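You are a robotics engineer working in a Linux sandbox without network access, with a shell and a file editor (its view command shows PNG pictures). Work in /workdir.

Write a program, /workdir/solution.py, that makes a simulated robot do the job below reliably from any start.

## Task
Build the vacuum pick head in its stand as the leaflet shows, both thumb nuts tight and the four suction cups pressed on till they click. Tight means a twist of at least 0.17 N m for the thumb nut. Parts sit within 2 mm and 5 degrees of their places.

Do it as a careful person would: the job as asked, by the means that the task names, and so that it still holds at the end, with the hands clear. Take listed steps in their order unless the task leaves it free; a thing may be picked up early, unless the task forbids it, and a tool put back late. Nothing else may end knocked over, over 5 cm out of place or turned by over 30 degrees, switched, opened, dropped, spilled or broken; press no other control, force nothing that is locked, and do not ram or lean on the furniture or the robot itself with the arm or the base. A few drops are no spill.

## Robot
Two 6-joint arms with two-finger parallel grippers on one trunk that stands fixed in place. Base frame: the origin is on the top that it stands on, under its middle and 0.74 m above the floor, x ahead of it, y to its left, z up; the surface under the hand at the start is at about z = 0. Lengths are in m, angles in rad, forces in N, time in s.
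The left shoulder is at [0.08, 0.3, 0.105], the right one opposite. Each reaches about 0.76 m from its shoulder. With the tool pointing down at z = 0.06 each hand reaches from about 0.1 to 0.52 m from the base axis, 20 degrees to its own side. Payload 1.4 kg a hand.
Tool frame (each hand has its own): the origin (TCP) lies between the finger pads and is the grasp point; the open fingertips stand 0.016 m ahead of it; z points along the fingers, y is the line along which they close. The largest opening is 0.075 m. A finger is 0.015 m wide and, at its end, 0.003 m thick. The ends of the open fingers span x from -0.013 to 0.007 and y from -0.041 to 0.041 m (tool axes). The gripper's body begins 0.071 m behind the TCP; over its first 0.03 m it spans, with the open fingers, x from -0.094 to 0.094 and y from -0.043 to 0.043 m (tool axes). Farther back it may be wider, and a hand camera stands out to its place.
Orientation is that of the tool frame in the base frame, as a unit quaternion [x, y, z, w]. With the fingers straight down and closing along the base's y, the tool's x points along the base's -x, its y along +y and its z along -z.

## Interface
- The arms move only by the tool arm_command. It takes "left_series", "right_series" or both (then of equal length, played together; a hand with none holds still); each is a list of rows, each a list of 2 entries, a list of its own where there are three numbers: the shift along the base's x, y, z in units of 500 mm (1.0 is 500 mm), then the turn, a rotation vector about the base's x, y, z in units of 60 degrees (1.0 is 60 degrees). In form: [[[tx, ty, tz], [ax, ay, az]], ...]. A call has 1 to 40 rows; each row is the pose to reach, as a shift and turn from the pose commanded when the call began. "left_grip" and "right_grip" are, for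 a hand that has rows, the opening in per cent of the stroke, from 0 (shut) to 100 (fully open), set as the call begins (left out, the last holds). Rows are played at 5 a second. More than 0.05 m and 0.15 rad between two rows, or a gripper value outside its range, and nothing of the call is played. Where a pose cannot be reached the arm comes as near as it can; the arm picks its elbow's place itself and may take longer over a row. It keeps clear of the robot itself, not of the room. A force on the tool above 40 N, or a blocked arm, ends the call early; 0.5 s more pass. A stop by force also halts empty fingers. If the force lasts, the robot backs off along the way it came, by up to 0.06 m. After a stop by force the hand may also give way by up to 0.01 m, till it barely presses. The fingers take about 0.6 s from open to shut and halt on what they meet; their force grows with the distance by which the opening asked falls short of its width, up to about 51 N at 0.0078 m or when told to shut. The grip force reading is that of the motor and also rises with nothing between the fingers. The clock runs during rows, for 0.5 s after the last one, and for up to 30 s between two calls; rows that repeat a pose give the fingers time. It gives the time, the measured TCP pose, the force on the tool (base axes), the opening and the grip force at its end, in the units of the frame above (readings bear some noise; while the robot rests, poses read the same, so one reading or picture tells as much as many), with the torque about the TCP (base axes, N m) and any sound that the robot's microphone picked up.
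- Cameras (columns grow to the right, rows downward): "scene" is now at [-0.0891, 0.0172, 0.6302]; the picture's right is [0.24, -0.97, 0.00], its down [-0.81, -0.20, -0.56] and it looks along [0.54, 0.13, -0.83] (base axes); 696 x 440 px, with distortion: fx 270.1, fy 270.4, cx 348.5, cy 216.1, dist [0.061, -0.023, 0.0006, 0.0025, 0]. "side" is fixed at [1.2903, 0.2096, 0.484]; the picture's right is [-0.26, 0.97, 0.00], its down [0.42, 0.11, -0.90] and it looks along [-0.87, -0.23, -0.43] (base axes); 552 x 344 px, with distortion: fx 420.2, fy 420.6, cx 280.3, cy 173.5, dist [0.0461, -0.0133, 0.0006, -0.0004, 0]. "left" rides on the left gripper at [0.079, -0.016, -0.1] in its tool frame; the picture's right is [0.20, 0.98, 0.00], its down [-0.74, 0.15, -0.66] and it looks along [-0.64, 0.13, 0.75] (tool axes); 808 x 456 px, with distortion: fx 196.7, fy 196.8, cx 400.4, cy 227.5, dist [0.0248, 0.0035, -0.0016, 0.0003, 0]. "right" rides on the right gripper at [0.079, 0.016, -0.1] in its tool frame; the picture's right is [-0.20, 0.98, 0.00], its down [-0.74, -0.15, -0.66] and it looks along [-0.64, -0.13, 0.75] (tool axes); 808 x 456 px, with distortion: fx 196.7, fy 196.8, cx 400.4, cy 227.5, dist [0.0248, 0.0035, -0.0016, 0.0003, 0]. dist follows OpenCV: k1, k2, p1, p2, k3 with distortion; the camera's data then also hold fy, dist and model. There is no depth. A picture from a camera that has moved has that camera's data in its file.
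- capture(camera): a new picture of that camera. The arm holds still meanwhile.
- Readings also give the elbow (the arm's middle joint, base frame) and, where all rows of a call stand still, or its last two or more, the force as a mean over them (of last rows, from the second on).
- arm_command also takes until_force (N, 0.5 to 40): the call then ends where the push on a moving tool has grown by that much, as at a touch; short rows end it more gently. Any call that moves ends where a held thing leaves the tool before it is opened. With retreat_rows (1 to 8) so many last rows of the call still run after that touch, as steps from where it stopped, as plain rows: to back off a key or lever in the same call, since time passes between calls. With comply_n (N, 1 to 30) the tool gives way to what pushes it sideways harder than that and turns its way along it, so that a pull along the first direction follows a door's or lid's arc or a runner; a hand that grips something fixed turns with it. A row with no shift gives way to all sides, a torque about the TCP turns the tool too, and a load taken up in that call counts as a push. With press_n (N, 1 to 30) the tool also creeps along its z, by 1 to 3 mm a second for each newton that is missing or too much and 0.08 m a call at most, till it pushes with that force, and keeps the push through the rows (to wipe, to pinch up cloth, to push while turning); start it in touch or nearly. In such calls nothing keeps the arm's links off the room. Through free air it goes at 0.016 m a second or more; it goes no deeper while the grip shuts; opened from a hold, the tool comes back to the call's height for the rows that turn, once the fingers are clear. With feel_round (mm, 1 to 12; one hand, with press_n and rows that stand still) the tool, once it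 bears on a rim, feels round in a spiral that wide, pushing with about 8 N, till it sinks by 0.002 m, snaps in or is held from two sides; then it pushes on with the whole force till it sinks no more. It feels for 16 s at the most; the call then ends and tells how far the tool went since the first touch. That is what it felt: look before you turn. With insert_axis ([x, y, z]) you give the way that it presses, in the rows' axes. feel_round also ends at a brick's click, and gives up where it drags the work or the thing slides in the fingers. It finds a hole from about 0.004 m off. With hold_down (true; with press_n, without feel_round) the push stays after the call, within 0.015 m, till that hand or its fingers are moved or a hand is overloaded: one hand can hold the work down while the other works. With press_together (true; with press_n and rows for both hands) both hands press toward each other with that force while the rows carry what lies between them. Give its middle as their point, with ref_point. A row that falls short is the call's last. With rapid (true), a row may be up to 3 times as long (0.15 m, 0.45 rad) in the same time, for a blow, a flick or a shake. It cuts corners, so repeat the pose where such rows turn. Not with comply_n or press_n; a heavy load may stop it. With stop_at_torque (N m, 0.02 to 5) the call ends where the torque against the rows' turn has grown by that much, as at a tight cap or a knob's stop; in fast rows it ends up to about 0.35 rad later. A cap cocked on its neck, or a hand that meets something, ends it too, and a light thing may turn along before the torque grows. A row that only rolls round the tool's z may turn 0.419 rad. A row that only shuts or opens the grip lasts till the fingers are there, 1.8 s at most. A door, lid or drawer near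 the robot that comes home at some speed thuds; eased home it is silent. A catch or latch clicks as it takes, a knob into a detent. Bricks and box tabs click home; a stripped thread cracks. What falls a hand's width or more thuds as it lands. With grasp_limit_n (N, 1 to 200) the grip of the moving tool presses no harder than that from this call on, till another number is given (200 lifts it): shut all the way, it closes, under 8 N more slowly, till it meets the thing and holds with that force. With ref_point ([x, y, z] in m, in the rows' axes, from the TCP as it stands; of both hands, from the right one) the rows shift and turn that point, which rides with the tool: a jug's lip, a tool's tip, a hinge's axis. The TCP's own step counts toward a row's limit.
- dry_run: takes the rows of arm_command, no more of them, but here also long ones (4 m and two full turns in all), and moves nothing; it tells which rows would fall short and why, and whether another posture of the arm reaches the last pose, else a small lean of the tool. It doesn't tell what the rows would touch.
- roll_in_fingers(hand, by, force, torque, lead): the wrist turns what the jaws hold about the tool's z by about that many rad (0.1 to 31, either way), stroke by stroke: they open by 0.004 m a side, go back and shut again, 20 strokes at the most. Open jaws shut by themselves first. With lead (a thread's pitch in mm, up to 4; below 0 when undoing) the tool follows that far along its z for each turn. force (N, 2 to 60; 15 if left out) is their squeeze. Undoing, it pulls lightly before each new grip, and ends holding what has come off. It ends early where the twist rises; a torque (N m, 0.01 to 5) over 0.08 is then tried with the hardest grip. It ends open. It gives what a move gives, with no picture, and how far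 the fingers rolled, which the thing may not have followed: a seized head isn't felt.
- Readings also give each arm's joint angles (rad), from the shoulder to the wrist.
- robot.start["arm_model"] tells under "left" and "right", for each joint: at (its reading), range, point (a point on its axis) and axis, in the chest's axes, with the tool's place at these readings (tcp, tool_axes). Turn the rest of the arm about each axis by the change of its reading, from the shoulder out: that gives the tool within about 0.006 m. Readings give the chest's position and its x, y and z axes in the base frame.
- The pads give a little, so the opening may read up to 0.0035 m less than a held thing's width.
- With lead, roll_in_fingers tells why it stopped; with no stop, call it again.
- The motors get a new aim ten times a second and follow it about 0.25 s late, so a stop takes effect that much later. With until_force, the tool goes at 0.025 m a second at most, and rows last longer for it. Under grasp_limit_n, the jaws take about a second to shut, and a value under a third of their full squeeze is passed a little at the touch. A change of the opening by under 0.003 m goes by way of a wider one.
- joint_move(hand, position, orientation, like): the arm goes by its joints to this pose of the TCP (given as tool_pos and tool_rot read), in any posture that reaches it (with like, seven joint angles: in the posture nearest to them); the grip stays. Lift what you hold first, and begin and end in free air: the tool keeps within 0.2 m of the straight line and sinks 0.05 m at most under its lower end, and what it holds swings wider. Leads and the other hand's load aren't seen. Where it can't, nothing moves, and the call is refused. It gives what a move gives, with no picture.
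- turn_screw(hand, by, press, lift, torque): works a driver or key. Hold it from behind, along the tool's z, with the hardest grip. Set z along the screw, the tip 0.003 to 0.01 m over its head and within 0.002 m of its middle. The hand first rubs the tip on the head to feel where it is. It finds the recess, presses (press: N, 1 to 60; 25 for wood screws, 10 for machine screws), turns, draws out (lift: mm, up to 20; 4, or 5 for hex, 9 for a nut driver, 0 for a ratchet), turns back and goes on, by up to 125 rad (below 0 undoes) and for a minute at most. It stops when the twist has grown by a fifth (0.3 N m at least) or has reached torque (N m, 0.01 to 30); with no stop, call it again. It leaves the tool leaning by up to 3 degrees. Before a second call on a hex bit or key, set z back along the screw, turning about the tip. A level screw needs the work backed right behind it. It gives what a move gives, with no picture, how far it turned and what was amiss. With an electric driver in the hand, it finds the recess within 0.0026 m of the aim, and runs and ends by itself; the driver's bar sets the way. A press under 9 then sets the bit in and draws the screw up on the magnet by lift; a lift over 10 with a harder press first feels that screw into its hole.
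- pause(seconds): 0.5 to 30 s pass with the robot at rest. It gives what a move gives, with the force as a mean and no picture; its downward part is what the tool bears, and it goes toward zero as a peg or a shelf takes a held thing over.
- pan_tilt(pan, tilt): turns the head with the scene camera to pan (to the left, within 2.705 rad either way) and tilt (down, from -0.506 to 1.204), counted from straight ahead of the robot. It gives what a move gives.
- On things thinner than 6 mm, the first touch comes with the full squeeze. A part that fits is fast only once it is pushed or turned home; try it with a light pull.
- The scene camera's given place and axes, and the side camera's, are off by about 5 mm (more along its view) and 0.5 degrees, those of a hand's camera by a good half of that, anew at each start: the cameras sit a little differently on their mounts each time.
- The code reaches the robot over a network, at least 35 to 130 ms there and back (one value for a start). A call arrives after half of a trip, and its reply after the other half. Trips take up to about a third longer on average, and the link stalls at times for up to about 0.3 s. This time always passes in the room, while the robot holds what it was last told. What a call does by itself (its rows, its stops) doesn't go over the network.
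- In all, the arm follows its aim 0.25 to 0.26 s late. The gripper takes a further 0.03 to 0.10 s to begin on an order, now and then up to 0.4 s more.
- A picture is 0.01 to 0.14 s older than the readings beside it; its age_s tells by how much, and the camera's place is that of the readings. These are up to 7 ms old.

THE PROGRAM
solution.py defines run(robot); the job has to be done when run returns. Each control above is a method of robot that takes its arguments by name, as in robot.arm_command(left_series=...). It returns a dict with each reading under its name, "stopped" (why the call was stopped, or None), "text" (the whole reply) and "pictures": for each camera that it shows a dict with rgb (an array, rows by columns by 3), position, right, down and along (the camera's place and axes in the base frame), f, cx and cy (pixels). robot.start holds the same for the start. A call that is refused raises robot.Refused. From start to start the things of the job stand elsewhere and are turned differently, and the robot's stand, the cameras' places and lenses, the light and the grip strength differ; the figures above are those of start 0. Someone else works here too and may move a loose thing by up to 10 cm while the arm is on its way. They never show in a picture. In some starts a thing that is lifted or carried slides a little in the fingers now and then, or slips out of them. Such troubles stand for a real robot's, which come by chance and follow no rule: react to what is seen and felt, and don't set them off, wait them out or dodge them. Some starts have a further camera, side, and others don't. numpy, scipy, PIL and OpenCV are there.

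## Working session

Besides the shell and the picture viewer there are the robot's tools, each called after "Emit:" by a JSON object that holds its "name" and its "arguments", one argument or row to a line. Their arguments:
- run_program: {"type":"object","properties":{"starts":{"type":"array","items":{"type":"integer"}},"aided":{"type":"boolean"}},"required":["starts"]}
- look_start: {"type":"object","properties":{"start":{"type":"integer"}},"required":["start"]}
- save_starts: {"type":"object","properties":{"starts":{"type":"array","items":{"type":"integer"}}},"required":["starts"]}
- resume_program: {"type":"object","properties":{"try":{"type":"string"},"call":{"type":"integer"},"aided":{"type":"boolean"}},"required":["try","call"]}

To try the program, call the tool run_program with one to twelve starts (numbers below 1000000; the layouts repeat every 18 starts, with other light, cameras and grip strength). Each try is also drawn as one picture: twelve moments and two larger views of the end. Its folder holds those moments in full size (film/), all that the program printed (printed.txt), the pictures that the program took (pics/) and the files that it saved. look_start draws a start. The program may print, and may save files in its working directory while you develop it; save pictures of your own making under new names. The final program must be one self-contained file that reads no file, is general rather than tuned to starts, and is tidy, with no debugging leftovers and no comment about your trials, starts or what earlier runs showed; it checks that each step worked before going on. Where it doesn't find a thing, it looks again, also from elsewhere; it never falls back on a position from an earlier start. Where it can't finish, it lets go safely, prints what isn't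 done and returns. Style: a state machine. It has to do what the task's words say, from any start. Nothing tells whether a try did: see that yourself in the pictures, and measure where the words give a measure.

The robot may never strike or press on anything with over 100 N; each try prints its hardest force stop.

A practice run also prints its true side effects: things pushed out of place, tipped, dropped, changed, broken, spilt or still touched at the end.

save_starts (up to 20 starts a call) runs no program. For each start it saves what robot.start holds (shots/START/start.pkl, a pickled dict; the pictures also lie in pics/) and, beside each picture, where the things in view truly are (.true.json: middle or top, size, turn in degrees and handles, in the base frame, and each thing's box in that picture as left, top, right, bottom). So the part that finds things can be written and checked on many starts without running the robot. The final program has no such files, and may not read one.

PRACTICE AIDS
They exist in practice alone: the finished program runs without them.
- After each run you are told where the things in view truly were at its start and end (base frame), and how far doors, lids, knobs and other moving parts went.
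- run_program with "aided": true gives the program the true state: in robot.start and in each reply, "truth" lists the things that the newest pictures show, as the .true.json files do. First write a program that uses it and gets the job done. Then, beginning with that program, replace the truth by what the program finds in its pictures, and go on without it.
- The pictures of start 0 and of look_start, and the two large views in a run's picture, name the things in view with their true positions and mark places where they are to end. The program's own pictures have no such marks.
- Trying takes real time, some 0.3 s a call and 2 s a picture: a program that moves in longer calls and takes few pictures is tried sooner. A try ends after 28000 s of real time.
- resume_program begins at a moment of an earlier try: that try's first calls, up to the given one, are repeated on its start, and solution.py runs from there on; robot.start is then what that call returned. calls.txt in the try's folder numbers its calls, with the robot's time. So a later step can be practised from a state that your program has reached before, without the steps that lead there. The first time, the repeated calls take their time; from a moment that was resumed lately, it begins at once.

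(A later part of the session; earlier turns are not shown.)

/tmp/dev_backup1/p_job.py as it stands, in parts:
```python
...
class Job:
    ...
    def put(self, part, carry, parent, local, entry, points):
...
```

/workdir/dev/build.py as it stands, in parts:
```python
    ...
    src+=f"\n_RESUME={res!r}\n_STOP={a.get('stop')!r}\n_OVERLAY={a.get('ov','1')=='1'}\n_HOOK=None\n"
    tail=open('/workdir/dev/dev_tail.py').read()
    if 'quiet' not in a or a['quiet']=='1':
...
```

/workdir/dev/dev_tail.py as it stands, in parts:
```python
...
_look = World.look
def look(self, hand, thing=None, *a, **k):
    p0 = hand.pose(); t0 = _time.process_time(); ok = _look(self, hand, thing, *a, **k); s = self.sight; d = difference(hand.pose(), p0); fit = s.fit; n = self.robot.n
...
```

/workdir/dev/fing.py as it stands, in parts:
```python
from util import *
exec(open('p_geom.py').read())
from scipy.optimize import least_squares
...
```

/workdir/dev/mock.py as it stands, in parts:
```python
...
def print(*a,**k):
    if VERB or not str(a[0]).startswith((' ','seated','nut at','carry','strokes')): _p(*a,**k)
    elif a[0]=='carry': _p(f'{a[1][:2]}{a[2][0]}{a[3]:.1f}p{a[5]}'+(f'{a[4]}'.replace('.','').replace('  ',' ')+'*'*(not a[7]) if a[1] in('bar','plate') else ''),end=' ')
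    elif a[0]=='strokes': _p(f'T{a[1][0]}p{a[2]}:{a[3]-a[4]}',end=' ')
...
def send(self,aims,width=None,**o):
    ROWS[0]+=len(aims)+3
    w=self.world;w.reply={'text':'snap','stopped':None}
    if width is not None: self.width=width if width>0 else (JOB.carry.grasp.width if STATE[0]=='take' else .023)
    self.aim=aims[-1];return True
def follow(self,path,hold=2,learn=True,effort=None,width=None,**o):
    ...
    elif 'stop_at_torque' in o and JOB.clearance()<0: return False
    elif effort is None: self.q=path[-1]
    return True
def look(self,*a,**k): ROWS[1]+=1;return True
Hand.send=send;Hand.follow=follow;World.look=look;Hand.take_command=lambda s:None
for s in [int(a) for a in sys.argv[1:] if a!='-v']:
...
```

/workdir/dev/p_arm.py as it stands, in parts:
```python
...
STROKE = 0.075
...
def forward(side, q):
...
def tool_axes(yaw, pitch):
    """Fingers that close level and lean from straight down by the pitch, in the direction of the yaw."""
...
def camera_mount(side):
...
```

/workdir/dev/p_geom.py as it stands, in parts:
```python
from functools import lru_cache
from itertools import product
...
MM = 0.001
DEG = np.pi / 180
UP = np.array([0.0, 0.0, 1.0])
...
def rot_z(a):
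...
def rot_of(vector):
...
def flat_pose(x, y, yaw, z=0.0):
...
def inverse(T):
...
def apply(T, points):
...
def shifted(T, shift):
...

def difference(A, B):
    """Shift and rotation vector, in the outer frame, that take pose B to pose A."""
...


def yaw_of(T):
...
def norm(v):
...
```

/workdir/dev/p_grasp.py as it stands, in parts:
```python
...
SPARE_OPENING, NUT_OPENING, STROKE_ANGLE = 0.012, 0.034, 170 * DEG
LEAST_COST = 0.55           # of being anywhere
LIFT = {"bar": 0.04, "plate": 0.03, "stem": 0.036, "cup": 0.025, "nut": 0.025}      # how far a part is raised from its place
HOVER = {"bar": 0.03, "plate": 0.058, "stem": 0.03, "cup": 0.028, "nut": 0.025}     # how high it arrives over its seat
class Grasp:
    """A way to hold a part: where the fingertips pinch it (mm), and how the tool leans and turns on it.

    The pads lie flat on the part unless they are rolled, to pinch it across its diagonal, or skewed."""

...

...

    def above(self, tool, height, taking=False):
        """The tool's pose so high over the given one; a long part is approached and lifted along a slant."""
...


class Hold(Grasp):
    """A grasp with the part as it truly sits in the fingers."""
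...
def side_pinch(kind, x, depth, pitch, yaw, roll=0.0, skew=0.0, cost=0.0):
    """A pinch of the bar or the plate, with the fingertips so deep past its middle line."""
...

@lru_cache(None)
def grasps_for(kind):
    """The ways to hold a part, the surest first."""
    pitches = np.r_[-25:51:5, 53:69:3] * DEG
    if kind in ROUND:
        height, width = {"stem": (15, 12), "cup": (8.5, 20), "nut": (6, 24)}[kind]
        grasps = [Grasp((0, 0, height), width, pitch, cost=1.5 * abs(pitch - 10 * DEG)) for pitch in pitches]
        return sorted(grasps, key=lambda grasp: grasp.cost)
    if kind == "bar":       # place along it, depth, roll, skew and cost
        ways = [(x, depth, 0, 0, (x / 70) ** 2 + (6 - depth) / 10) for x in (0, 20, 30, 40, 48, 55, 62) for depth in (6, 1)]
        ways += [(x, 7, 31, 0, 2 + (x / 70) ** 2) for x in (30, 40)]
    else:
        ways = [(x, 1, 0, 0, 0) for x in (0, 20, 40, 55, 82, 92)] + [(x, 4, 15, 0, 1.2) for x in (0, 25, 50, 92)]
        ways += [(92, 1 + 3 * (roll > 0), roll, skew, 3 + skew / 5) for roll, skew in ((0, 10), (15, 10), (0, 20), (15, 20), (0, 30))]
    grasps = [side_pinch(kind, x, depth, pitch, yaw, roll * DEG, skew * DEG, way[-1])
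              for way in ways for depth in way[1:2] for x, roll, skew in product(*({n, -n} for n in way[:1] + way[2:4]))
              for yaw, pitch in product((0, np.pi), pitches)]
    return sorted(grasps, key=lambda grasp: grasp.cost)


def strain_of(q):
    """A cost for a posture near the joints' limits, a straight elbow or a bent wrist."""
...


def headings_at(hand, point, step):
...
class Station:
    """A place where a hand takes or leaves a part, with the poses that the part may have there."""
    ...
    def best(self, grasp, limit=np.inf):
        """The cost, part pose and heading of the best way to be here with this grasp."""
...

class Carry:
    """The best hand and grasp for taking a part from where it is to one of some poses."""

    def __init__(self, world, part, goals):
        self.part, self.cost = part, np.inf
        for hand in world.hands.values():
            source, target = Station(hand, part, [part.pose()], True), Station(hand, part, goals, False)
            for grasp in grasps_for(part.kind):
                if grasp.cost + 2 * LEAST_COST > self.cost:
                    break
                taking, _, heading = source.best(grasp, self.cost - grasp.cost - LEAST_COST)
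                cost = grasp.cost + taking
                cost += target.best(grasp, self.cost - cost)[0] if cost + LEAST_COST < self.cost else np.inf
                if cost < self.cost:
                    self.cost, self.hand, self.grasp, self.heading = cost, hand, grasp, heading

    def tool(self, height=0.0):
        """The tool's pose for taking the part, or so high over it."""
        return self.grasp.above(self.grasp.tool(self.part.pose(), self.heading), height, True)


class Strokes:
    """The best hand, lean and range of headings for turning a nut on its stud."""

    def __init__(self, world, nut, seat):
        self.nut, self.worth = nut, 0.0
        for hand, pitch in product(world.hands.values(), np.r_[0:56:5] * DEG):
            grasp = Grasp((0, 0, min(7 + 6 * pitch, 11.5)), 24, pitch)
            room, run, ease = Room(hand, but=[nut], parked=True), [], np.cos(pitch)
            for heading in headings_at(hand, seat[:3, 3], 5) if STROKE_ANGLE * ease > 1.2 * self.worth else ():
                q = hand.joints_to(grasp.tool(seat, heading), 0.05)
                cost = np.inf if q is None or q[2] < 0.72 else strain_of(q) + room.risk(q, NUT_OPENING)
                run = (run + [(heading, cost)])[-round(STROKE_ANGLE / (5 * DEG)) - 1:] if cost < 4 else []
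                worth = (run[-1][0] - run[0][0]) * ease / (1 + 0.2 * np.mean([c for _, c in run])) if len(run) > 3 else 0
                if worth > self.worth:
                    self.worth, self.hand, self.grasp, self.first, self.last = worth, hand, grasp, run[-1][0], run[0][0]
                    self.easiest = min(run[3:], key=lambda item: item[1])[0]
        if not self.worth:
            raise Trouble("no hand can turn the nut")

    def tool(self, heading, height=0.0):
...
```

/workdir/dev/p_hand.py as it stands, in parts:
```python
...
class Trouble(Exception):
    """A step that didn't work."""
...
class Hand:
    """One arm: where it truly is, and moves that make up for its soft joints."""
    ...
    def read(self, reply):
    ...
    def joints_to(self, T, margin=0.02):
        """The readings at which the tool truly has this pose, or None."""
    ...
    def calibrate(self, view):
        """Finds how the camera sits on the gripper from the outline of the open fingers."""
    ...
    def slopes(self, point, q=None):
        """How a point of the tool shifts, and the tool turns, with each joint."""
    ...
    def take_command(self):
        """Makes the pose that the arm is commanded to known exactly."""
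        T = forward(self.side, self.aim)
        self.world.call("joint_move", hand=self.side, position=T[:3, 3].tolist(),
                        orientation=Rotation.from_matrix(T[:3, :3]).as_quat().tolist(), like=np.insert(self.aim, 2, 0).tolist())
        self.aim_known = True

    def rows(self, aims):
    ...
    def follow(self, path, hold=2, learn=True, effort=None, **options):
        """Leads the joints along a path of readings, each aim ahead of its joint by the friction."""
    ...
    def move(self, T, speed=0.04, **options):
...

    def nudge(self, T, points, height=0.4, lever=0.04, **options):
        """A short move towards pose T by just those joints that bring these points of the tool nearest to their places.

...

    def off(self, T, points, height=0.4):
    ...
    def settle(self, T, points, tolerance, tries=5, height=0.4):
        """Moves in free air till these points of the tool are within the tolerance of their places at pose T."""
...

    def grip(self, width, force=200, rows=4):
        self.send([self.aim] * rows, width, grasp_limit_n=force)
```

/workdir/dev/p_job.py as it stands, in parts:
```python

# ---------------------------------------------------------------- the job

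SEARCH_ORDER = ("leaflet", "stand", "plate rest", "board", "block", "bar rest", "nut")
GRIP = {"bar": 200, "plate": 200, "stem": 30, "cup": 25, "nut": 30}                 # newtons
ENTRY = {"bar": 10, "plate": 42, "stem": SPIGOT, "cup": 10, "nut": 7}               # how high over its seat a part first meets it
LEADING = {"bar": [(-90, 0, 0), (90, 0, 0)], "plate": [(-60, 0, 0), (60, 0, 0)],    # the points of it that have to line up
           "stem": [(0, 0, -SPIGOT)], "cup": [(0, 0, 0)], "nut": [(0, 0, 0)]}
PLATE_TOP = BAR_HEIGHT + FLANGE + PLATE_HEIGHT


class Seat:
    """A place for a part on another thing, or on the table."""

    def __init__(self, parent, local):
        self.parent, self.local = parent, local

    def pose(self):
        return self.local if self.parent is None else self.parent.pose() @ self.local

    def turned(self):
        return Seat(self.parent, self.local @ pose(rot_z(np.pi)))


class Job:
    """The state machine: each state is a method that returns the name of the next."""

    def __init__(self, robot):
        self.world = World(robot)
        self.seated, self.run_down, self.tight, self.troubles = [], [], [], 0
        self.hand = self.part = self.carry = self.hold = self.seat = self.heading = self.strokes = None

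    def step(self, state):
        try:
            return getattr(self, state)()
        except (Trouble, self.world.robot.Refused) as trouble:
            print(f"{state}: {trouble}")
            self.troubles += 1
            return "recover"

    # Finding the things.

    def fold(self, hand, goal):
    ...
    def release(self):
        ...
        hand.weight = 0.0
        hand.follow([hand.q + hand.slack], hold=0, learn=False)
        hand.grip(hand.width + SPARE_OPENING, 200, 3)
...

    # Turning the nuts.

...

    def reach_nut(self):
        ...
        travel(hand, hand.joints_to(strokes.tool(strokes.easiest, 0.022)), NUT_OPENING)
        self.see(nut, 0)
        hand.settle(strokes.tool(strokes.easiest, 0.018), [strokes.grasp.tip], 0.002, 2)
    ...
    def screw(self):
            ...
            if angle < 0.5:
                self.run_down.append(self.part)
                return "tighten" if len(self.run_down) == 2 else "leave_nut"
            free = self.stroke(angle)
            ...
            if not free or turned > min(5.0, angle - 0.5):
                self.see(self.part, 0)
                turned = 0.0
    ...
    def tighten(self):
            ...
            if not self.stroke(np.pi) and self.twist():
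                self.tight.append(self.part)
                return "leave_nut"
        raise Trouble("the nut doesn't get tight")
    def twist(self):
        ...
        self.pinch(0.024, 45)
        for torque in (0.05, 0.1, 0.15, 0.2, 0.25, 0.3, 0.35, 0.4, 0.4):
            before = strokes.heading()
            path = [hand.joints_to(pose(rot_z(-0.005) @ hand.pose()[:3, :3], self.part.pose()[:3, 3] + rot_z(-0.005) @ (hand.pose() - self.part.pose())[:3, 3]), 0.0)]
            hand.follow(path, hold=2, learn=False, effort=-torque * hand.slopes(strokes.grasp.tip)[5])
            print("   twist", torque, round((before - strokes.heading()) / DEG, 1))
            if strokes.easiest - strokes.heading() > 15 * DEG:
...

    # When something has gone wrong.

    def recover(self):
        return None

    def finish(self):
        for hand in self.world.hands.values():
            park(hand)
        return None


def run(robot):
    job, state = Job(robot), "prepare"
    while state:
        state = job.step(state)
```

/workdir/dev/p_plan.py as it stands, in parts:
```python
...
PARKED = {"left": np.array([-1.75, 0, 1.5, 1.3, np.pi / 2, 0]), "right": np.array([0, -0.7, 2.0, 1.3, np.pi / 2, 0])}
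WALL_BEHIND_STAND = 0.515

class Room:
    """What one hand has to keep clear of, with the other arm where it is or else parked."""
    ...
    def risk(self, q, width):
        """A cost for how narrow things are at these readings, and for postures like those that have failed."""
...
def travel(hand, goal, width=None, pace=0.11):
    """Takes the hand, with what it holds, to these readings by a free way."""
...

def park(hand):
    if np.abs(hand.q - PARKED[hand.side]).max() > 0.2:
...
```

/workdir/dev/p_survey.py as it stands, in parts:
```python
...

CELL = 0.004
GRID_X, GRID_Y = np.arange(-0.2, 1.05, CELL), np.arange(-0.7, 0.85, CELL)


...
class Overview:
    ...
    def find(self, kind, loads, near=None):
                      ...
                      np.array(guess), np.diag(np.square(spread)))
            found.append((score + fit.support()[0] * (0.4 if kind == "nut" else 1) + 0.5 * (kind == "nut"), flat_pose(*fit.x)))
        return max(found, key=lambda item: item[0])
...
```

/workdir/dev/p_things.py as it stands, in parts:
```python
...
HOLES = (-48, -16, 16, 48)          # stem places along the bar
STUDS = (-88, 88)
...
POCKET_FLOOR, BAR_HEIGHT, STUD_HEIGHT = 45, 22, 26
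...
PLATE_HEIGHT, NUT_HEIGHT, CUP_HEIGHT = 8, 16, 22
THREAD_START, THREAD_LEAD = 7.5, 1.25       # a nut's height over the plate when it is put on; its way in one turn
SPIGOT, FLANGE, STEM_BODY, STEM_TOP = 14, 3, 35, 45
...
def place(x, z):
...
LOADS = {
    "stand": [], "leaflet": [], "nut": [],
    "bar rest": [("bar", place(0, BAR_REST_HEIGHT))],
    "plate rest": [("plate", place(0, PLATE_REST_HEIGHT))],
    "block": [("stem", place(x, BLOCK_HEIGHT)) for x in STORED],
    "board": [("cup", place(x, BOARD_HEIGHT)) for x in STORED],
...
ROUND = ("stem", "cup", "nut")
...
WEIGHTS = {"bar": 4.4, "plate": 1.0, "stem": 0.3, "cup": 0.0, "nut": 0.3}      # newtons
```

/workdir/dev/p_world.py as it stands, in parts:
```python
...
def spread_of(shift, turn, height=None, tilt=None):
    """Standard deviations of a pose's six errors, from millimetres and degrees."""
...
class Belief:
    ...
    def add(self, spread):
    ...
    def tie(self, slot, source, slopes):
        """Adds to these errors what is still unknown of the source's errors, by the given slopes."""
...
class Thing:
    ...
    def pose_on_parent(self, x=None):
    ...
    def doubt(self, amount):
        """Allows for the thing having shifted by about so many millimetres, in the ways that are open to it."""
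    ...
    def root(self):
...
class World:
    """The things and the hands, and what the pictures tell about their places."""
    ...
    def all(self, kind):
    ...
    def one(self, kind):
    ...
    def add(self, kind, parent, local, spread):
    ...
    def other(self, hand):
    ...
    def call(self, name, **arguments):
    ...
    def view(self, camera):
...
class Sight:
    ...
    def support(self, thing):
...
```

```bash
cd /workdir/dev && python3 - <<'E'
s=open('p_survey.py').read()
s=s.replace("found.append((score + fit.support()[0] * (0.4 if kind == \"nut\" else 1) + 0.5 * (kind == \"nut\"), flat_pose(*fit.x)))",
"support = fit.support()[0]\n            found.append((score + (0.3 + 0.4 * support if kind == \"nut\" else support), flat_pose(*fit.x)))")
s=s.replace("CELL = 0.004\n","CELL = 0.004\nSURE = 1.35         # of a find, out of 2\n")
open('p_survey.py','w').write(s)

s=open('p_hand.py').read()
s=s.replace('''        self.world.call("joint_move", hand=self.side, position=T[:3, 3].tolist(),
                        orientation=Rotation.from_matrix(T[:3, :3]).as_quat().tolist(), like=np.insert(self.aim, 2, 0).tolist())
        self.aim_known = True
''','''        with suppress(self.world.robot.Refused):
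            self.world.call("joint_move", hand=self.side, position=T[:3, 3].tolist(),
                            orientation=Rotation.from_matrix(T[:3, :3]).as_quat().tolist(), like=np.insert(self.aim, 2, 0).tolist())
            self.aim_known = True
''')
s=s.replace('''    def nudge(self''','''    def rise(self, height):
        """Goes up by this height, straight or else a little backwards."""
        start = self.pose()
        goals = [shifted(start, height * (UP - slant * start[:3, 2] * (1, 1, 0))) for slant in (0, 0.2, 0.5, 1)]
        self.move(next((T for T in goals if self.joints_to(T) is not None), goals[0]))

    def nudge(self''')
s=s.replace('''    def grip(self, width''','''    def relax(self):
        """Takes away whatever effort the arm makes."""
        self.follow([self.q + self.slack], hold=0, learn=False)

    def grip(self, width''')
open('p_hand.py','w').write(s)
g=open('p_geom.py').read().replace('from functools','from contextlib import suppress\nfrom functools');open('p_geom.py','w').write(g)

s=open('p_grasp.py').read()
s=s.replace('''LEAST_COST = 0.55           # of being anywhere
''','''LEAST_COST, SHIFT_COST = 0.55, 2.5          # of being anywhere, and of shifting a part on its rest
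SLIDE = 30                                  # millimetres that a long part can be drawn along its rest
PITCHES = np.r_[-25:51:5, 53:69:3] * DEG
''')
s=s.replace('''    The pads lie flat on the part unless they are rolled, to pinch it across its diagonal, or skewed."""''','''    The pads lie flat on the part unless they are rolled, to pinch it across its diagonal; skewed, they only straddle it."""''')
a=s.index('@lru_cache');b=s.index('def strain_of')
s=s[:a]+'''@lru_cache(None)
def grasps_for(kind):
    """The ways to hold a part, the surest first; held far from its middle, a long part pivots in the fingers."""
    if kind in ROUND:
        height, width = {"stem": (15, 12), "cup": (8.5, 20), "nut": (6, 24)}[kind]
        grasps = [Grasp((0, 0, height), width, pitch, cost=1.5 * abs(pitch - 10 * DEG)) for pitch in PITCHES]
        return sorted(grasps, key=lambda grasp: grasp.cost)
    if kind == "bar":       # place along it, depth, roll and cost
        ways = [(x, depth, 0, (x / 40) ** 4 + (6 - depth) / 6) for x in (0, 15, 25, 32, 40, 48, 55) for depth in (6, 3, 1)]
        ways += [(x, 7, 31, 2.5) for x in (20, 30)]
    else:
        ways = [(x, 1, 0, (x / 55) ** 4) for x in (0, 20, 32, 44, 55, 66, 82, 92)] + [(x, 4, 15, 2) for x in (0, 25, 50)]
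    grasps = [side_pinch(kind, x, depth, pitch, yaw, roll * DEG, cost=cost) for along, depth, lean, cost in ways
              for x, roll, yaw, pitch in product({along, -along}, {lean, -lean}, (0, np.pi), PITCHES)]
    return sorted(grasps, key=lambda grasp: grasp.cost)


'''+s[b:]
a=s.index('class Carry');b=s.index('class Strokes')
s=s[:a]+'''class Carry:
    """The best hand and grasp for taking a part, from where it is or from another pose, to one of some poses."""

    def __init__(self, world, part, goals, start=None, limit=np.inf):
        self.part, self.cost = part, limit
        for hand in world.hands.values():
            source = Station(hand, part, [part.pose() if start is None else start], True)
            target = Station(hand, part, goals, False)
            for grasp in grasps_for(part.kind):
                if grasp.cost + 2 * LEAST_COST > self.cost:
                    break
                taking, _, heading = source.best(grasp, self.cost - grasp.cost - LEAST_COST)
                cost = grasp.cost + taking
                cost += target.best(grasp, self.cost - cost)[0] if cost + LEAST_COST < self.cost else np.inf
                if cost < self.cost:
                    self.cost, self.hand, self.grasp, self.heading = cost, hand, grasp, heading

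    def tool(self, height=0.0):
        """The tool's pose for taking the part, or so high over it."""
        return self.grasp.above(self.grasp.tool(self.part.pose(), self.heading), height, True)


class Shift(Carry):
    """The best way to make a long part easy to carry: to turn it on its rest by one end and to draw it nearer."""

    def __init__(self, world, part, goals, limit):
        self.part, self.cost, self.heading, rest = part, limit, None, part.parent.pose()
        near = -np.sign(part.pose()[:3, 0] @ part.pose()[:3, 3])
        places, depth = ((60, 78, 92), 3) if part.kind == "bar" else ((55, 92), 1)
        for turn in np.array([0, -10, 10, -20, 20]) * DEG:
            turned = pose(rot_z(turn)) @ part.local
            drawn = turned @ place(near * SLIDE, 0)
            after = Carry(world, part, goals, rest @ drawn, self.cost).cost + SHIFT_COST + abs(turn)
            for hand in world.hands.values() if after < self.cost else ():
                first, *later = (Station(hand, part, [T], True) for T in (part.pose(), rest @ turned, rest @ drawn))
                for x, yaw, pitch in product(near * np.array(places), (0, np.pi), PITCHES):
                    pinch = side_pinch(part.kind, x, depth, pitch, yaw)
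                    cost = after + 0.2 * sum(station.best(pinch)[0] for station in later)
                    for skew in np.sign(turn) * np.array([0, 12, 24, 36]) * DEG if cost < self.cost else ():
                        grasp = side_pinch(part.kind, x, depth, pitch, yaw, skew=skew)
                        total = cost + abs(skew) + 0.4 * first.best(grasp)[0]
                        if total < self.cost:
                            self.cost, self.hand, self.grasp, self.pinch = total, hand, grasp, pinch
                            self.turned, self.drawn = turned, drawn


'''+s[b:]
open('p_grasp.py','w').write(s)

s=open('p_job.py').read()
nuts=s[s.index('    # Turning the nuts.'):s.index('    # When something has gone wrong.')]
nuts=nuts.replace("self.see(nut, 0)","self.see(nut, doubt=0)").replace("self.see(self.part, 0)","self.see(self.part, doubt=0)").replace("hand.follow([hand.q + hand.slack], hold=0, learn=False)","hand.relax()")
nuts=nuts.replace("(0.05, 0.1, 0.15, 0.2, 0.25, 0.3, 0.35, 0.4, 0.4)","(0.1, 0.2, 0.3, 0.4, 0.4, 0.4)")
nuts=nuts.replace('''            path = [hand.joints_to(pose(rot_z(-0.005) @ hand.pose()[:3, :3], self.part.pose()[:3, 3] + rot_z(-0.005) @ (hand.pose() - self.part.pose())[:3, 3]), 0.0)]
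            hand.follow(path, hold=2, learn=False, effort=-torque * hand.slopes(strokes.grasp.tip)[5])
''','''            hand.move(turned_about(hand.pose(), self.part.pose()[:3, 3], -0.005), learn=False,
                      effort=-torque * hand.slopes(strokes.grasp.tip)[5])
''')
nuts=nuts.replace('''                self.run_down.append(self.part)
''','''                self.advance(self.run_down)
''').replace('''                self.tight.append(self.part)
''','''                self.advance(self.tight)
''')
job='''
# ---------------------------------------------------------------- the job

SEARCH_ORDER = ("leaflet", "stand", "plate rest", "board", "block", "bar rest", "nut", "nut")
NEEDED = {"bar": 1, "stem": 4, "plate": 1, "nut": 2, "cup": 4}
GRIP = {"bar": 200, "plate": 200, "stem": 30, "cup": 25, "nut": 30}                 # newtons
ENTRY = {"bar": 10, "plate": 42, "stem": SPIGOT, "cup": 10, "nut": 7}               # how high over its seat a part first meets it
HOME = {"bar": 4, "plate": 4, "stem": 5, "cup": 7, "nut": 3}                        # and under what height it is in
LEADING = {"bar": [(-90, 0, 0), (90, 0, 0)], "plate": [(-60, 0, 0), (60, 0, 0)],    # the points of it that have to line up
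           "stem": [(0, 0, -SPIGOT)], "cup": [(0, 0, 0)], "nut": [(0, 0, 0)]}
PLATE_TOP = BAR_HEIGHT + FLANGE + PLATE_HEIGHT
MOST_TROUBLES = 9           # at any one step


class Seat:
    """A place for a part on another thing, or on the table."""

    def __init__(self, parent, local):
        self.parent, self.local = parent, local
        self.final = parent is not None and parent.root().kind == "stand"

    def pose(self):
        return self.local if self.parent is None else self.parent.pose() @ self.local

    def turned(self):
        return Seat(self.parent, self.local @ pose(rot_z(np.pi)))


class Job:
    """The state machine: each state is a method that returns the name of the next."""

    def __init__(self, robot):
        self.world = World(robot)
        self.seated, self.run_down, self.tight, self.shifted, self.troubles = [], [], [], [], 0
        self.hand = self.part = self.carry = self.hold = self.source = self.seat = self.heading = self.strokes = None
        self.scouted = []

    def step(self, state):
        try:
            return getattr(self, state)()
        except (Trouble, self.world.robot.Refused) as trouble:
            print(f"{state}: {trouble}")
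            self.troubles += 1
            return "recover" if self.troubles <= MOST_TROUBLES else "give_up"

    def advance(self, done):
        """Notes that a step has been done with the present part."""
        done.append(self.part)
        self.troubles = 0
        for hand in self.world.hands.values():
            hand.shunned = []

    # Finding the things.

    def prepare(self):
        world = self.world
        for hand in world.hands.values():
            hand.calibrate(world.view(hand.side))
        for hand in world.hands.values():
            hand.take_command()
            fold(hand, np.r_[hand.q[0], PARKED["right"][1:]])
        fold(world.hands["left"], PARKED["left"])
        world.call("pan_tilt", pan=0.15, tilt=1.03)
        return "survey"

    def overviews(self):
        """Pictures of the table: by the head, and then by each hand from on high."""
        world = self.world
        for hand in world.hands.values():
            park(hand)
        yield world.overview()
        for hand, posture in product(world.hands.values(), LOOKOUTS):
            with suppress(Trouble):
                park(world.other(hand))
                travel(hand, posture, STROKE)
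                yield world.overview(hand)

    def cover(self, overview, root):
        for thing in self.world.things:
            if thing.root() is root:
                overview.cover(thing.shape, thing.pose())

    def find(self, overview, kind, thing):
        """Seeks a thing of this kind, which is new or else may have been moved; says whether it was found."""
        world = self.world
        loads = LOADS[kind] if thing is None else [(load.kind, load.pose_on_parent()) for load in world.loads(thing)]
        sure, T = overview.find(kind, loads, None if thing is None or kind == "nut" else thing.pose())
        print(" ", kind, round(sure, 2), T[:2, 3], round(yaw_of(T) / DEG))
        if sure < SURE:
            return False
        if thing is None:
            thing = world.add(kind, None, T, np.zeros(6))
            for load, local in loads:
                world.add(load, thing, local, spread_of(0.3, 0.3 * (load not in ROUND), 0, 0))
        thing.put(None, T, spread_of(4, 1.0 * (kind != "nut"), 0, 0))
        world.belief.tie(thing.slot, overview.slots, overview.slopes(T, world.belief.x))
        self.cover(overview, thing)
        return True

    def survey(self):
        """Finds whatever is still needed and hasn't been found, or may have been moved."""
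        world, sought = self.world, []
        for k, kind in enumerate(SEARCH_ORDER):
            thing = (world.all(kind) + [None, None])[SEARCH_ORDER[:k].count(kind)]
            if thing is None or thing.root().kind not in ("stand", "leaflet") and (kind == "nut" or world.loads(thing)):
                sought.append((kind, thing))
        for overview in self.overviews():
            for thing in world.things:
                if thing.parent is None and (thing.kind, thing) not in sought:
                    self.cover(overview, thing)
            sought = [(kind, thing) for kind, thing in sought if not self.find(overview, kind, thing)]
            if not sought:
                return "choose"
        if any(thing is None for _, thing in sought):
            raise Trouble("not found: " + ", ".join(kind for kind, _ in sought))
        return "choose"

    def scout(self):
        """Takes the hand's measure of the stand, before the hand has to pass close by it."""
        hand, stand = self.hand, self.world.one("stand")
        point, room = stand.pose()[:3, 3], Room(hand, parked=True)
        postures = [hand.joints_to(pose(tool_axes(heading, pitch * DEG), point + height * UP), 0.04)
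                    for heading in headings_at(hand, point, 30)[3:6] for pitch, height in product((10, 25, 40), (0.13, 0.16))]
        park(self.world.other(hand))
        travel(hand, min((q for q in postures if q is not None), key=lambda q: strain_of(q) + room.risk(q, STROKE), default=None))
        self.see(stand, doubt=12)
        self.scouted.append(hand)
        return "choose"

    # Deciding what comes next.

    def done(self, kind):
        return [part for part in self.seated if part.kind == kind]

    def free_places(self, kind, places, height):
        """The seats along the bar that have no such part yet, the farthest from the robot first."""
        bar = self.world.one("bar")
        seats = [Seat(bar, place(x, height)) for x in places]
        seats = [s for s in seats if all(norm((part.pose() - s.pose())[:2, 3]) > 0.01 for part in self.done(kind))]
        return sorted(seats, key=lambda seat: -norm(seat.pose()[:2, 3] - (0, -0.1)))

    def choose(self):
        """The leaflet's order; the plate rocks on the stems, so both nuts are run down before either is tightened."""
        world, nuts, self.hand = self.world, self.done("nut"), None
        if not self.done("bar"):
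            return self.plan("bar", Seat(world.one("stand"), place(0, POCKET_FLOOR)))
        if len(self.done("stem")) < 4:
            return self.plan("stem", self.free_places("stem", HOLES, BAR_HEIGHT)[0])
        if not self.done("plate"):
            return self.plan("plate", Seat(world.one("bar"), place(0, BAR_HEIGHT + FLANGE)))
        waiting = [nut for nut in nuts if nut not in self.run_down]
        if not waiting and len(nuts) < 2:
            return self.plan("nut", self.free_places("nut", STUDS, PLATE_TOP + THREAD_START)[-1])
        if len(self.tight) < 2:
            self.part = (waiting or [nut for nut in nuts if nut not in self.tight])[-1]
            return "reach_nut"
        if len(self.done("cup")) < 4:
            return self.plan("cup", self.free_places("cup", HOLES, BAR_HEIGHT + STEM_BODY)[0])
        return "finish"

    def plan(self, kind, seat):
        """Picks the part of this kind that is easiest to carry to the seat; one that lies askew on the stand goes first."""
        goals = [seat.pose()] if kind in ROUND else [seat.pose(), seat.turned().pose()]
        parts, carries = [part for part in self.world.all(kind) if part not in self.seated], []
        for part in [part for part in parts if part.root().kind == "stand"] or parts:
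            if all(carry.cost > 3 for carry in carries):
                carries.append(Carry(self.world, part, goals))
                if kind not in ROUND and part.root().kind.endswith("rest") and part not in self.shifted and carries[0].cost > 5:
                    carries.append(Shift(self.world, part, goals, carries[0].cost))
        carry = min(carries, key=lambda c: c.cost, default=None)
        if carry is None or carry.cost == np.inf:
            raise Trouble(f"no hand can carry the {kind}")
        self.carry, self.hand, self.part, self.seat = carry, carry.hand, carry.part, seat
        g = carry.grasp
        print("carry", kind, carry.hand.side, round(carry.cost, 2), (g.at / MM).round(), round(g.pitch / DEG), round(g.cost, 1), g.square, type(carry).__name__, round(carries[0].cost, 1))
        return "approach" if self.hand in self.scouted else "scout"

    # Taking a part.

    def see(self, *things, doubt=4):
        if not self.world.look(self.hand, *things, doubt=doubt):
            raise Trouble(f"the {things[0].kind} isn't where it was thought to be")

    def line_up(self, thing, goal, points, tolerance):
        """Looks and corrects till these points of the tool are at their places at the goal."""
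        hand = self.hand
        for _ in range(4):
            self.see(thing)
            if hand.off(goal(), points) < tolerance:
                return
            hand.settle(goal(), points, 0.7 * tolerance, 4)
        if hand.off(goal(), points) > tolerance + 0.001:
            raise Trouble("the hand doesn't come to its place")

    def pinch(self, width, force):
        self.hand.grip(0, force, 5)
        if not width - 0.005 < self.hand.width < width + 0.004:
            raise Trouble("the fingers don't hold the part as they should")

    def approach(self):
        world, hand, part, carry = self.world, self.hand, self.part, self.carry
        grasp, lift, opening = carry.grasp, LIFT[part.kind], carry.grasp.width + SPARE_OPENING
        park(world.other(hand))
        high = hand.joints_to(carry.tool(0.065), 0.04)
        clear = high is not None and Room(hand).risk(high, opening) < 1.5
        travel(hand, high if clear else hand.joints_to(carry.tool(lift)), opening)
        if part.root().kind != "stand":
            part.root().doubt(2)
        self.see(part, doubt=12)
        if clear:
            hand.move(carry.tool(lift - 0.003), 0.06)
            self.see(part)
        hand.settle(carry.tool(lift - 0.006), [grasp.tip], 0.002, 2)
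        hand.move(carry.tool(0.001))
        self.line_up(part, carry.tool, [grasp.tip], 0.0012)
        return "shift" if isinstance(carry, Shift) else "take"

    def drag(self, tool, force):
        """Moves the hand to this pose, with a force for the friction of what it moves along."""
        hand = self.hand
        way = (tool - hand.pose())[:3, 3] * (1, 1, 0)
        hand.move(tool, 0.02, learn=False, effort=force * (way / norm(way) + 0.5 * UP * (hand.width < self.carry.pinch.width + 0.004))
                  @ hand.slopes(self.carry.pinch.tip)[:3])

    def shift(self):
        """Turns the part with the open fingers, then pinches its end and draws it nearer."""
        hand, part, shift, rest = self.hand, self.part, self.carry, self.part.parent
        self.shifted.append(part)
        if not np.allclose(shift.turned, part.local):
            self.drag(shift.pinch.tool(rest.pose() @ shift.turned), 0.2 * WEIGHTS[part.kind])
        self.pinch(shift.pinch.width, 20)
        self.drag(shift.pinch.tool(rest.pose() @ shift.drawn), 0.4 * WEIGHTS[part.kind])
        hand.relax()
        hand.grip(shift.pinch.width + SPARE_OPENING, 200, 3)
        local = inverse(rest.pose()) @ hand.pose() @ inverse(shift.pinch.tool(pose()))
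        part.put(rest, flat_pose(*local[:2, 3], yaw_of(local), part.local[2, 3]), spread_of(4, 3, 0, 0))
        rest.doubt(3)
        hand.move(shift.pinch.above(hand.pose(), LIFT[part.kind], True))
        self.see(part, rest, doubt=12)
        return "choose"

    def take(self):
        hand, part, grasp = self.hand, self.part, self.carry.grasp
        self.pinch(grasp.width, GRIP[part.kind])
        self.world.look(hand, part, doubt=0)
        if part.root().kind != "stand":
            self.source = Seat(part.parent, part.pose_on_parent())
        self.attach()
        hand.move(grasp.above(hand.pose(), LIFT[part.kind], True))
        part.doubt(0.5)
        self.see(part)
        return "bring"

    def attach(self):
        """The part now goes with the hand; the pads have drawn it to their middle and, lying flat, squared it."""
        hand, part, grasp = self.hand, self.part, self.carry.grasp
        local = inverse(hand.pose()) @ part.pose()
        across = np.array([0, 1.0, 0]) - local[1, 2] * local[:3, 2] if part.kind in ROUND else local[:3, 1] * np.sign(local[1, 1])
        R = rot_of(np.cross(across / norm(across), (0, 1, 0)) * grasp.square) @ local[:3, :3]
        part.put(hand, pose(R, apply(local, grasp.at) * (1, 0, 1) - R @ grasp.at), spread_of(1.5, 4) * (not grasp.square))
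        part.doubt(1)
        hand.held, hand.weight, self.hold = part, WEIGHTS[part.kind], Hold(grasp, part)

    # Putting it in its seat.

    def goal(self, height=0.0):
        """The tool's pose that has the held part so high over its seat."""
        return shifted(self.hold.tool(self.seat.pose(), self.heading), height * UP)

    def points(self):
        return apply(self.part.pose_on_parent(), np.array(LEADING[self.part.kind]) * MM)

    def heights(self):
        return self.hand.miss(self.goal(), self.points())[:, 2]

    def bring(self):
        hand, part, seat = self.hand, self.part, self.seat
        poses = [seat.pose()] if part.kind in ROUND else [seat.pose(), seat.turned().pose()]
        cost, best, self.heading = Station(hand, part, poses, False).best(self.hold)
        if cost == np.inf:
            raise Trouble(f"the {part.kind} can't be brought to its seat as it is held")
        self.seat = seat if best is poses[0] else seat.turned()
        travel(hand, hand.joints_to(self.goal(HOVER[part.kind])))
        part.doubt(0.5)
        if seat.final and seat.parent.kind == "bar":
            seat.parent.doubt(0.4)
        self.see(part, *[seat.parent.root()] if seat.parent else ())
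        hand.move(self.goal(ENTRY[part.kind] * MM + 0.007))
        self.see(part)
        return "insert"

    def insert(self):
        hand, entry, self.world.heard = self.hand, ENTRY[self.part.kind] * MM, ""
        for _ in range(3):
            hand.nudge(self.goal(entry + 0.004), self.points())
            self.line_up(self.part, lambda: self.goal(entry + 0.003), self.points(), 0.0009)
            if self.lower():
                return "press" if self.part.kind == "cup" and self.seat.final else "release"
            hand.move(self.goal(entry + 0.007))
            self.part.doubt(1)
            self.see(self.part)
        raise Trouble(f"the {self.part.kind} doesn't go into its seat")

    def clicked(self):
        return self.part.kind == "cup" and "snap" in self.world.heard

    def push(self, force, step=0.004, stir=0.0):
        """One step down with this force behind it, after stirring the part round so wide a circle; gives how far it sank."""
        hand, before, middle = self.hand, self.heights().mean(), self.points().mean(0)
        path = [turned_about(shifted(self.goal(before - 0.002), stir * rot_z(a)[:, 0]), self.seat.pose()[:3, 3],
                             stir / 0.12 * np.sin(2 * a) * (self.part.kind not in ROUND))
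                for a in np.linspace(0, 2 * np.pi, 13) if stir]
        path = [hand.joints_to(T, 0.0) for T in path + [self.goal(before - step)]]
        if any(q is None for q in path):
            raise Trouble("a pose is out of reach")
        hand.follow(path, hold=1, learn=False, effort=-force * hand.slopes(middle)[2])
        print("   push", force, stir, (self.heights() / MM).round(1))
        return before - self.heights().mean()

    def lower(self):
        """Lets the part down; where it catches, pushes harder and stirs it. Says whether it got into its seat."""
        home, caught = HOME[self.part.kind] * MM, 0
        for _ in range(40):
            sank = self.push(2 * min(caught, 2), stir=np.clip(caught - 1.5, 0, 3.5) * MM * (caught > 2))
            caught = caught + 1 if sank < 0.001 else min(caught, 1) if sank > 0.003 else caught
            if self.clicked() or caught > 6 or caught > 1 and self.heights().max() < home - 0.001:
                break
        self.part.doubt(0.5)
        self.world.look(self.hand, self.part)
        print("  depth", (self.heights() / MM).round(1))
        return self.clicked() or self.heights().max() < home

    def press(self):
        for force, stir in ((5, 0), (8, 0), (11, 0), (11, 0.001), (14, 0), (17, 0), (20, 0)):
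            if not self.clicked():
                self.push(force, 0.002, stir)
        if not self.clicked():
            raise Trouble("the cup doesn't click")
        return "release"

    def open_up(self):
        hand = self.hand
        hand.weight = 0.0
        hand.relax()
        hand.grip(hand.width + SPARE_OPENING, 200, 3)
        hand.held = None

    def release(self):
        world, hand, part, seat = self.world, self.hand, self.part, self.seat
        self.open_up()
        part.put(seat.parent, seat.local, spread_of(1.0, 0.5, 1.5, 1))
        world.look(hand, part, doubt=0)
        hand.rise(HOVER[part.kind])
        self.see(part, doubt=0)
        error = world.belief.x[part.slot]
        print("seated", part.kind, error * 1000)
        if seat.final:
            if not self.clicked() and (abs(error[2]) > 0.004 or norm(error[3:5]) > 8 * DEG):
                raise Trouble(f"the {part.kind} hasn't stayed in its seat")
            play = flat_pose(error[0], error[1], error[5]) if part.kind == "bar" else pose()
            part.put(seat.parent, seat.local @ play, spread_of(0.4, 0.15, 0.6 if part.kind == "nut" else 0.1, 0.1))
            self.advance(self.seated)
        return "choose"

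'''+nuts+'''    # When something has gone wrong.

    def recover(self):
        """Gets the hand clear and goes on from where that leaves the job."""
        hand, part = self.hand, self.part
        if hand is None:
            return "survey"
        if not hand.aim_known:
            hand.take_command()
        if hand.bound_for is not None:
            hand.shunned.append(hand.bound_for)
        if hand.held is None:
            return "withdraw"
        if hand.width < 0.6 * self.hold.width - 0.002:
            return "miss"
        if self.seat.final and self.clicked():
            return "release"
        if hand.pose()[2, 3] < 0.17:
            hand.rise(HOVER[part.kind])
        part.doubt(3)
        self.see(part, doubt=8)
        if self.troubles % 3 == 0:
            self.seat = self.source
        return "bring"

    def withdraw(self):
        hand = self.hand
        hand.relax()
        hand.grip(max(hand.width, NUT_OPENING if self.part.kind in ROUND else 0.05), 200, 3)
        if hand.pose()[2, 3] < 0.15:
            hand.rise(0.04)
        self.hand = None
        return "survey"

    def miss(self):
        """The part has left the fingers."""
        hand, part = self.hand, self.part
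        hand.held, hand.weight = None, 0.0
        part.put(self.source.parent, self.source.local, spread_of(3, 2, 0, 0))
        hand.grip(self.hold.width + SPARE_OPENING, 200, 3)
        self.world.look(hand, part, doubt=12)
        self.world.view("scene")
        return "withdraw"

    def give_up(self):
        """Sets down what is held and says what isn't done."""
        hand = self.hand
        if hand is not None and hand.held is not None:
            with suppress(Trouble, self.world.robot.Refused):
                for _ in range(40):
                    height = hand.pose()[2, 3]
                    hand.move(shifted(hand.pose(), -0.008 * UP), learn=False)
                    if height - hand.pose()[2, 3] < 0.002:
                        break
            with suppress(Trouble, self.world.robot.Refused):
                self.open_up()
                hand.rise(0.04)
        left = [f"{count - len(self.done(kind))} {kind} to fit" for kind, count in NEEDED.items() if len(self.done(kind)) < count]
        print("Not done:", ", ".join(left + [f"{2 - len(self.tight)} nut to tighten"] * (len(self.tight) < 2)))
        return "finish"

    def finish(self):
        for hand in self.world.hands.values():
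            with suppress(Trouble, self.world.robot.Refused):
                park(hand)
        return None


def run(robot):
    job, state = Job(robot), "prepare"
    while state:
        state = job.step(state)
'''
open('p_job.py','w').write(job)
g=open('p_geom.py').read().replace('def difference(','''def turned_about(T, point, angle):
    """The pose T, turned about the upright through a point."""
    return pose(rot_z(angle) @ T[:3, :3], point + rot_z(angle) @ (T[:3, 3] - point))


def difference(''');open('p_geom.py','w').write(g)
p=open('p_plan.py').read().replace('def park(hand):','''def fold(hand, goal):
    """Takes the arm straight to a posture that is drawn in and high."""
    hand.follow(list(np.linspace(hand.q, goal, int(np.abs(goal - hand.q).max() / 0.1) + 2)[1:]), hold=3)


def park(hand):''').replace("WALL_BEHIND_STAND =","LOOKOUTS = [np.array([yaw, -0.25, 1.45, 1.45, np.pi / 2, 0]) for yaw in (0.1, 0.9)]\nWALL_BEHIND_STAND =");open('p_plan.py','w').write(p)
t=open('dev_tail.py').read()
t=t.replace("def look(self, hand, thing=None, *a, **k):","def look(self, hand, thing, *a, **k):");open('dev_tail.py','w').write(t)
m=open('mock.py').read()
m=m.replace("w=self.world;w.reply={'text':'snap','stopped':None}","w=self.world;w.reply={'text':'snap','stopped':None};w.heard='snap'*(STATE[0]=='press')")
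m=m.replace("(JOB.carry.grasp.width if STATE[0]=='take' else .023)","(JOB.carry.grasp.width if STATE[0]=='take' else JOB.carry.pinch.width if STATE[0]=='shift' else .023)")
m=m.replace("    elif effort is None: self.q=path[-1]","    elif effort is None or STATE[0]=='shift': self.q=path[-1]")
m=m.replace("if a[1] in('bar','plate') else '')","+(f'SHIFT(was {a[9]})' if a[8]=='Shift' else '') if a[1] in('bar','plate') else '')")
m=m.replace("Hand.send=send;","Job.recover=lambda s:None;Hand.send=send;")
open('mock.py','w').write(m)
E
python3 - <<'E'
exec(open('/workdir/dev/lib.py').read())
for q in LOOKOUTS:
    T=forward('left',q);C=T@camera_mount('left');print(T[:3,3],T[:3,2],C[:3,3],C[:3,2])
E
(OMP_NUM_THREADS=1 python3 mock.py 0 1 2 3 6 7 8 > /tmp/m1.txt 2>&1 &) ; OMP_NUM_THREADS=1 timeout 560 python3 mock.py 9 10 11 12 16 17 > /tmp/m2.txt 2>&1; cat /tmp/m1.txt /tmp/m2.txt | sed -E 's/(st|cu)[lr][0-9.]+p-?[0-9]+ //g'
```

```text
[0.2948 0.2764 0.2729] [ 0.4697 -0.0471 -0.8816] [0.1769 0.2719 0.324 ] [ 0.9315  0.0405 -0.3614]
[0.2067 0.1152 0.2729] [ 0.2934 -0.3698 -0.8816] [0.1213 0.1965 0.324 ] [ 0.678  -0.64   -0.3614]
0: bal12.8p59[78 0 8]*SHIFT(was 13.0) bal12.8p59[78 0 8]*SHIFT(was 13.0) bal8.1p59[48 0 8] pll7.3p50[25 1 0]* nul2.1p25 Tlp20:160 nul4.0p45 Tlp50:45 Tlp20:160 END finish cpu49 move980 looks160
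1: bar7.9p59[40 0 10] bar7.9p59[40 0 10] pll10.9p53[92 0 3]*SHIFT(was inf) pll6.0p53[55 0 3] nul2.1p25 Tlp20:160 nul4.2p45 Tlp50:45 Tlp20:160 END finish cpu66 move1010 looks164
2: bal4.7p50[0 0 5] bal4.7p50[0 0 5] pll6.4p56[20 0 3] nul1.8p10 Tlp5:170 nul3.5p-20 Tlp10:170 Tlp5:170 END finish cpu38 move833 looks154
3: bal3.2p45[0 0 5] bal3.2p45[0 0 5] pll2.7p30[0 0 3] nul1.8p10 Tlp5:170 nul2.1p15 Tlp10:170 Tlp5:170 END finish cpu29 move827 looks154
6: bar8.9p65[48 0 8] bar8.9p65[48 0 8] pll5.6p53[44 0 3] nul2.2p25 Tlp20:160 nul4.0p45 Tlp50:45 Tlp20:160 END finish cpu70 move978 looks158
9: bal1.2p10[0 0 5] bal1.2p10[0 0 5] pll1.8p10[0 0 3] nur1.8p10 Tlp5:170 nul3.1p40 Tlp5:170 Tlp5:170 END finish cpu33 move899 looks157
10: bar8.3p62[48 0 5] bar8.3p62[48 0 5] pll9.6p50[92 0 3]*SHIFT(was inf) pll4.5p53[20 0 3] nul2.1p30 Tlp20:160 nul3.9p45 Tlp50:45 Tlp20:160 END finish cpu57 move990 looks161
11: bal10.8p56[20 -4 5]* bal10.8p56[20 -4 5]* pll3.5p50[20 0 3] nul1.9p10 Tlp10:170 nul3.0p40 Tlp40:110 Tlp10:170 END finish cpu54 move848 looks155
12: bal5.2p30[20 4 5]* bal5.2p30[20 4 5]* pll2.1p20[0 0 3] nul1.8p10 Tlp5:170 nul2.1p15 Tlp10:170 Tlp5:170 END finish cpu36 move833 looks155
16: bal13.8p65[92 0 8]SHIFT(was 13.8) bal13.8p65[92 0 8]SHIFT(was 13.8) bar9.3p65[48 0 8] bar9.3p65[48 0 8] pll2.9p40[0 0 3] nul1.8p10 Tlp10:170 nul2.9p40 Tlp40:110 Tlp10:170 END finish cpu61 move904 looks163
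17: bal9.2p50[20 4 5]* bal9.2p50[20 4 5]* pll2.1p15[0 0 3] nul1.7p10 Tlp5:170 nul2.2p10 Tlp10:170 Tlp5:170 END finish cpu46 move832 looks154
```

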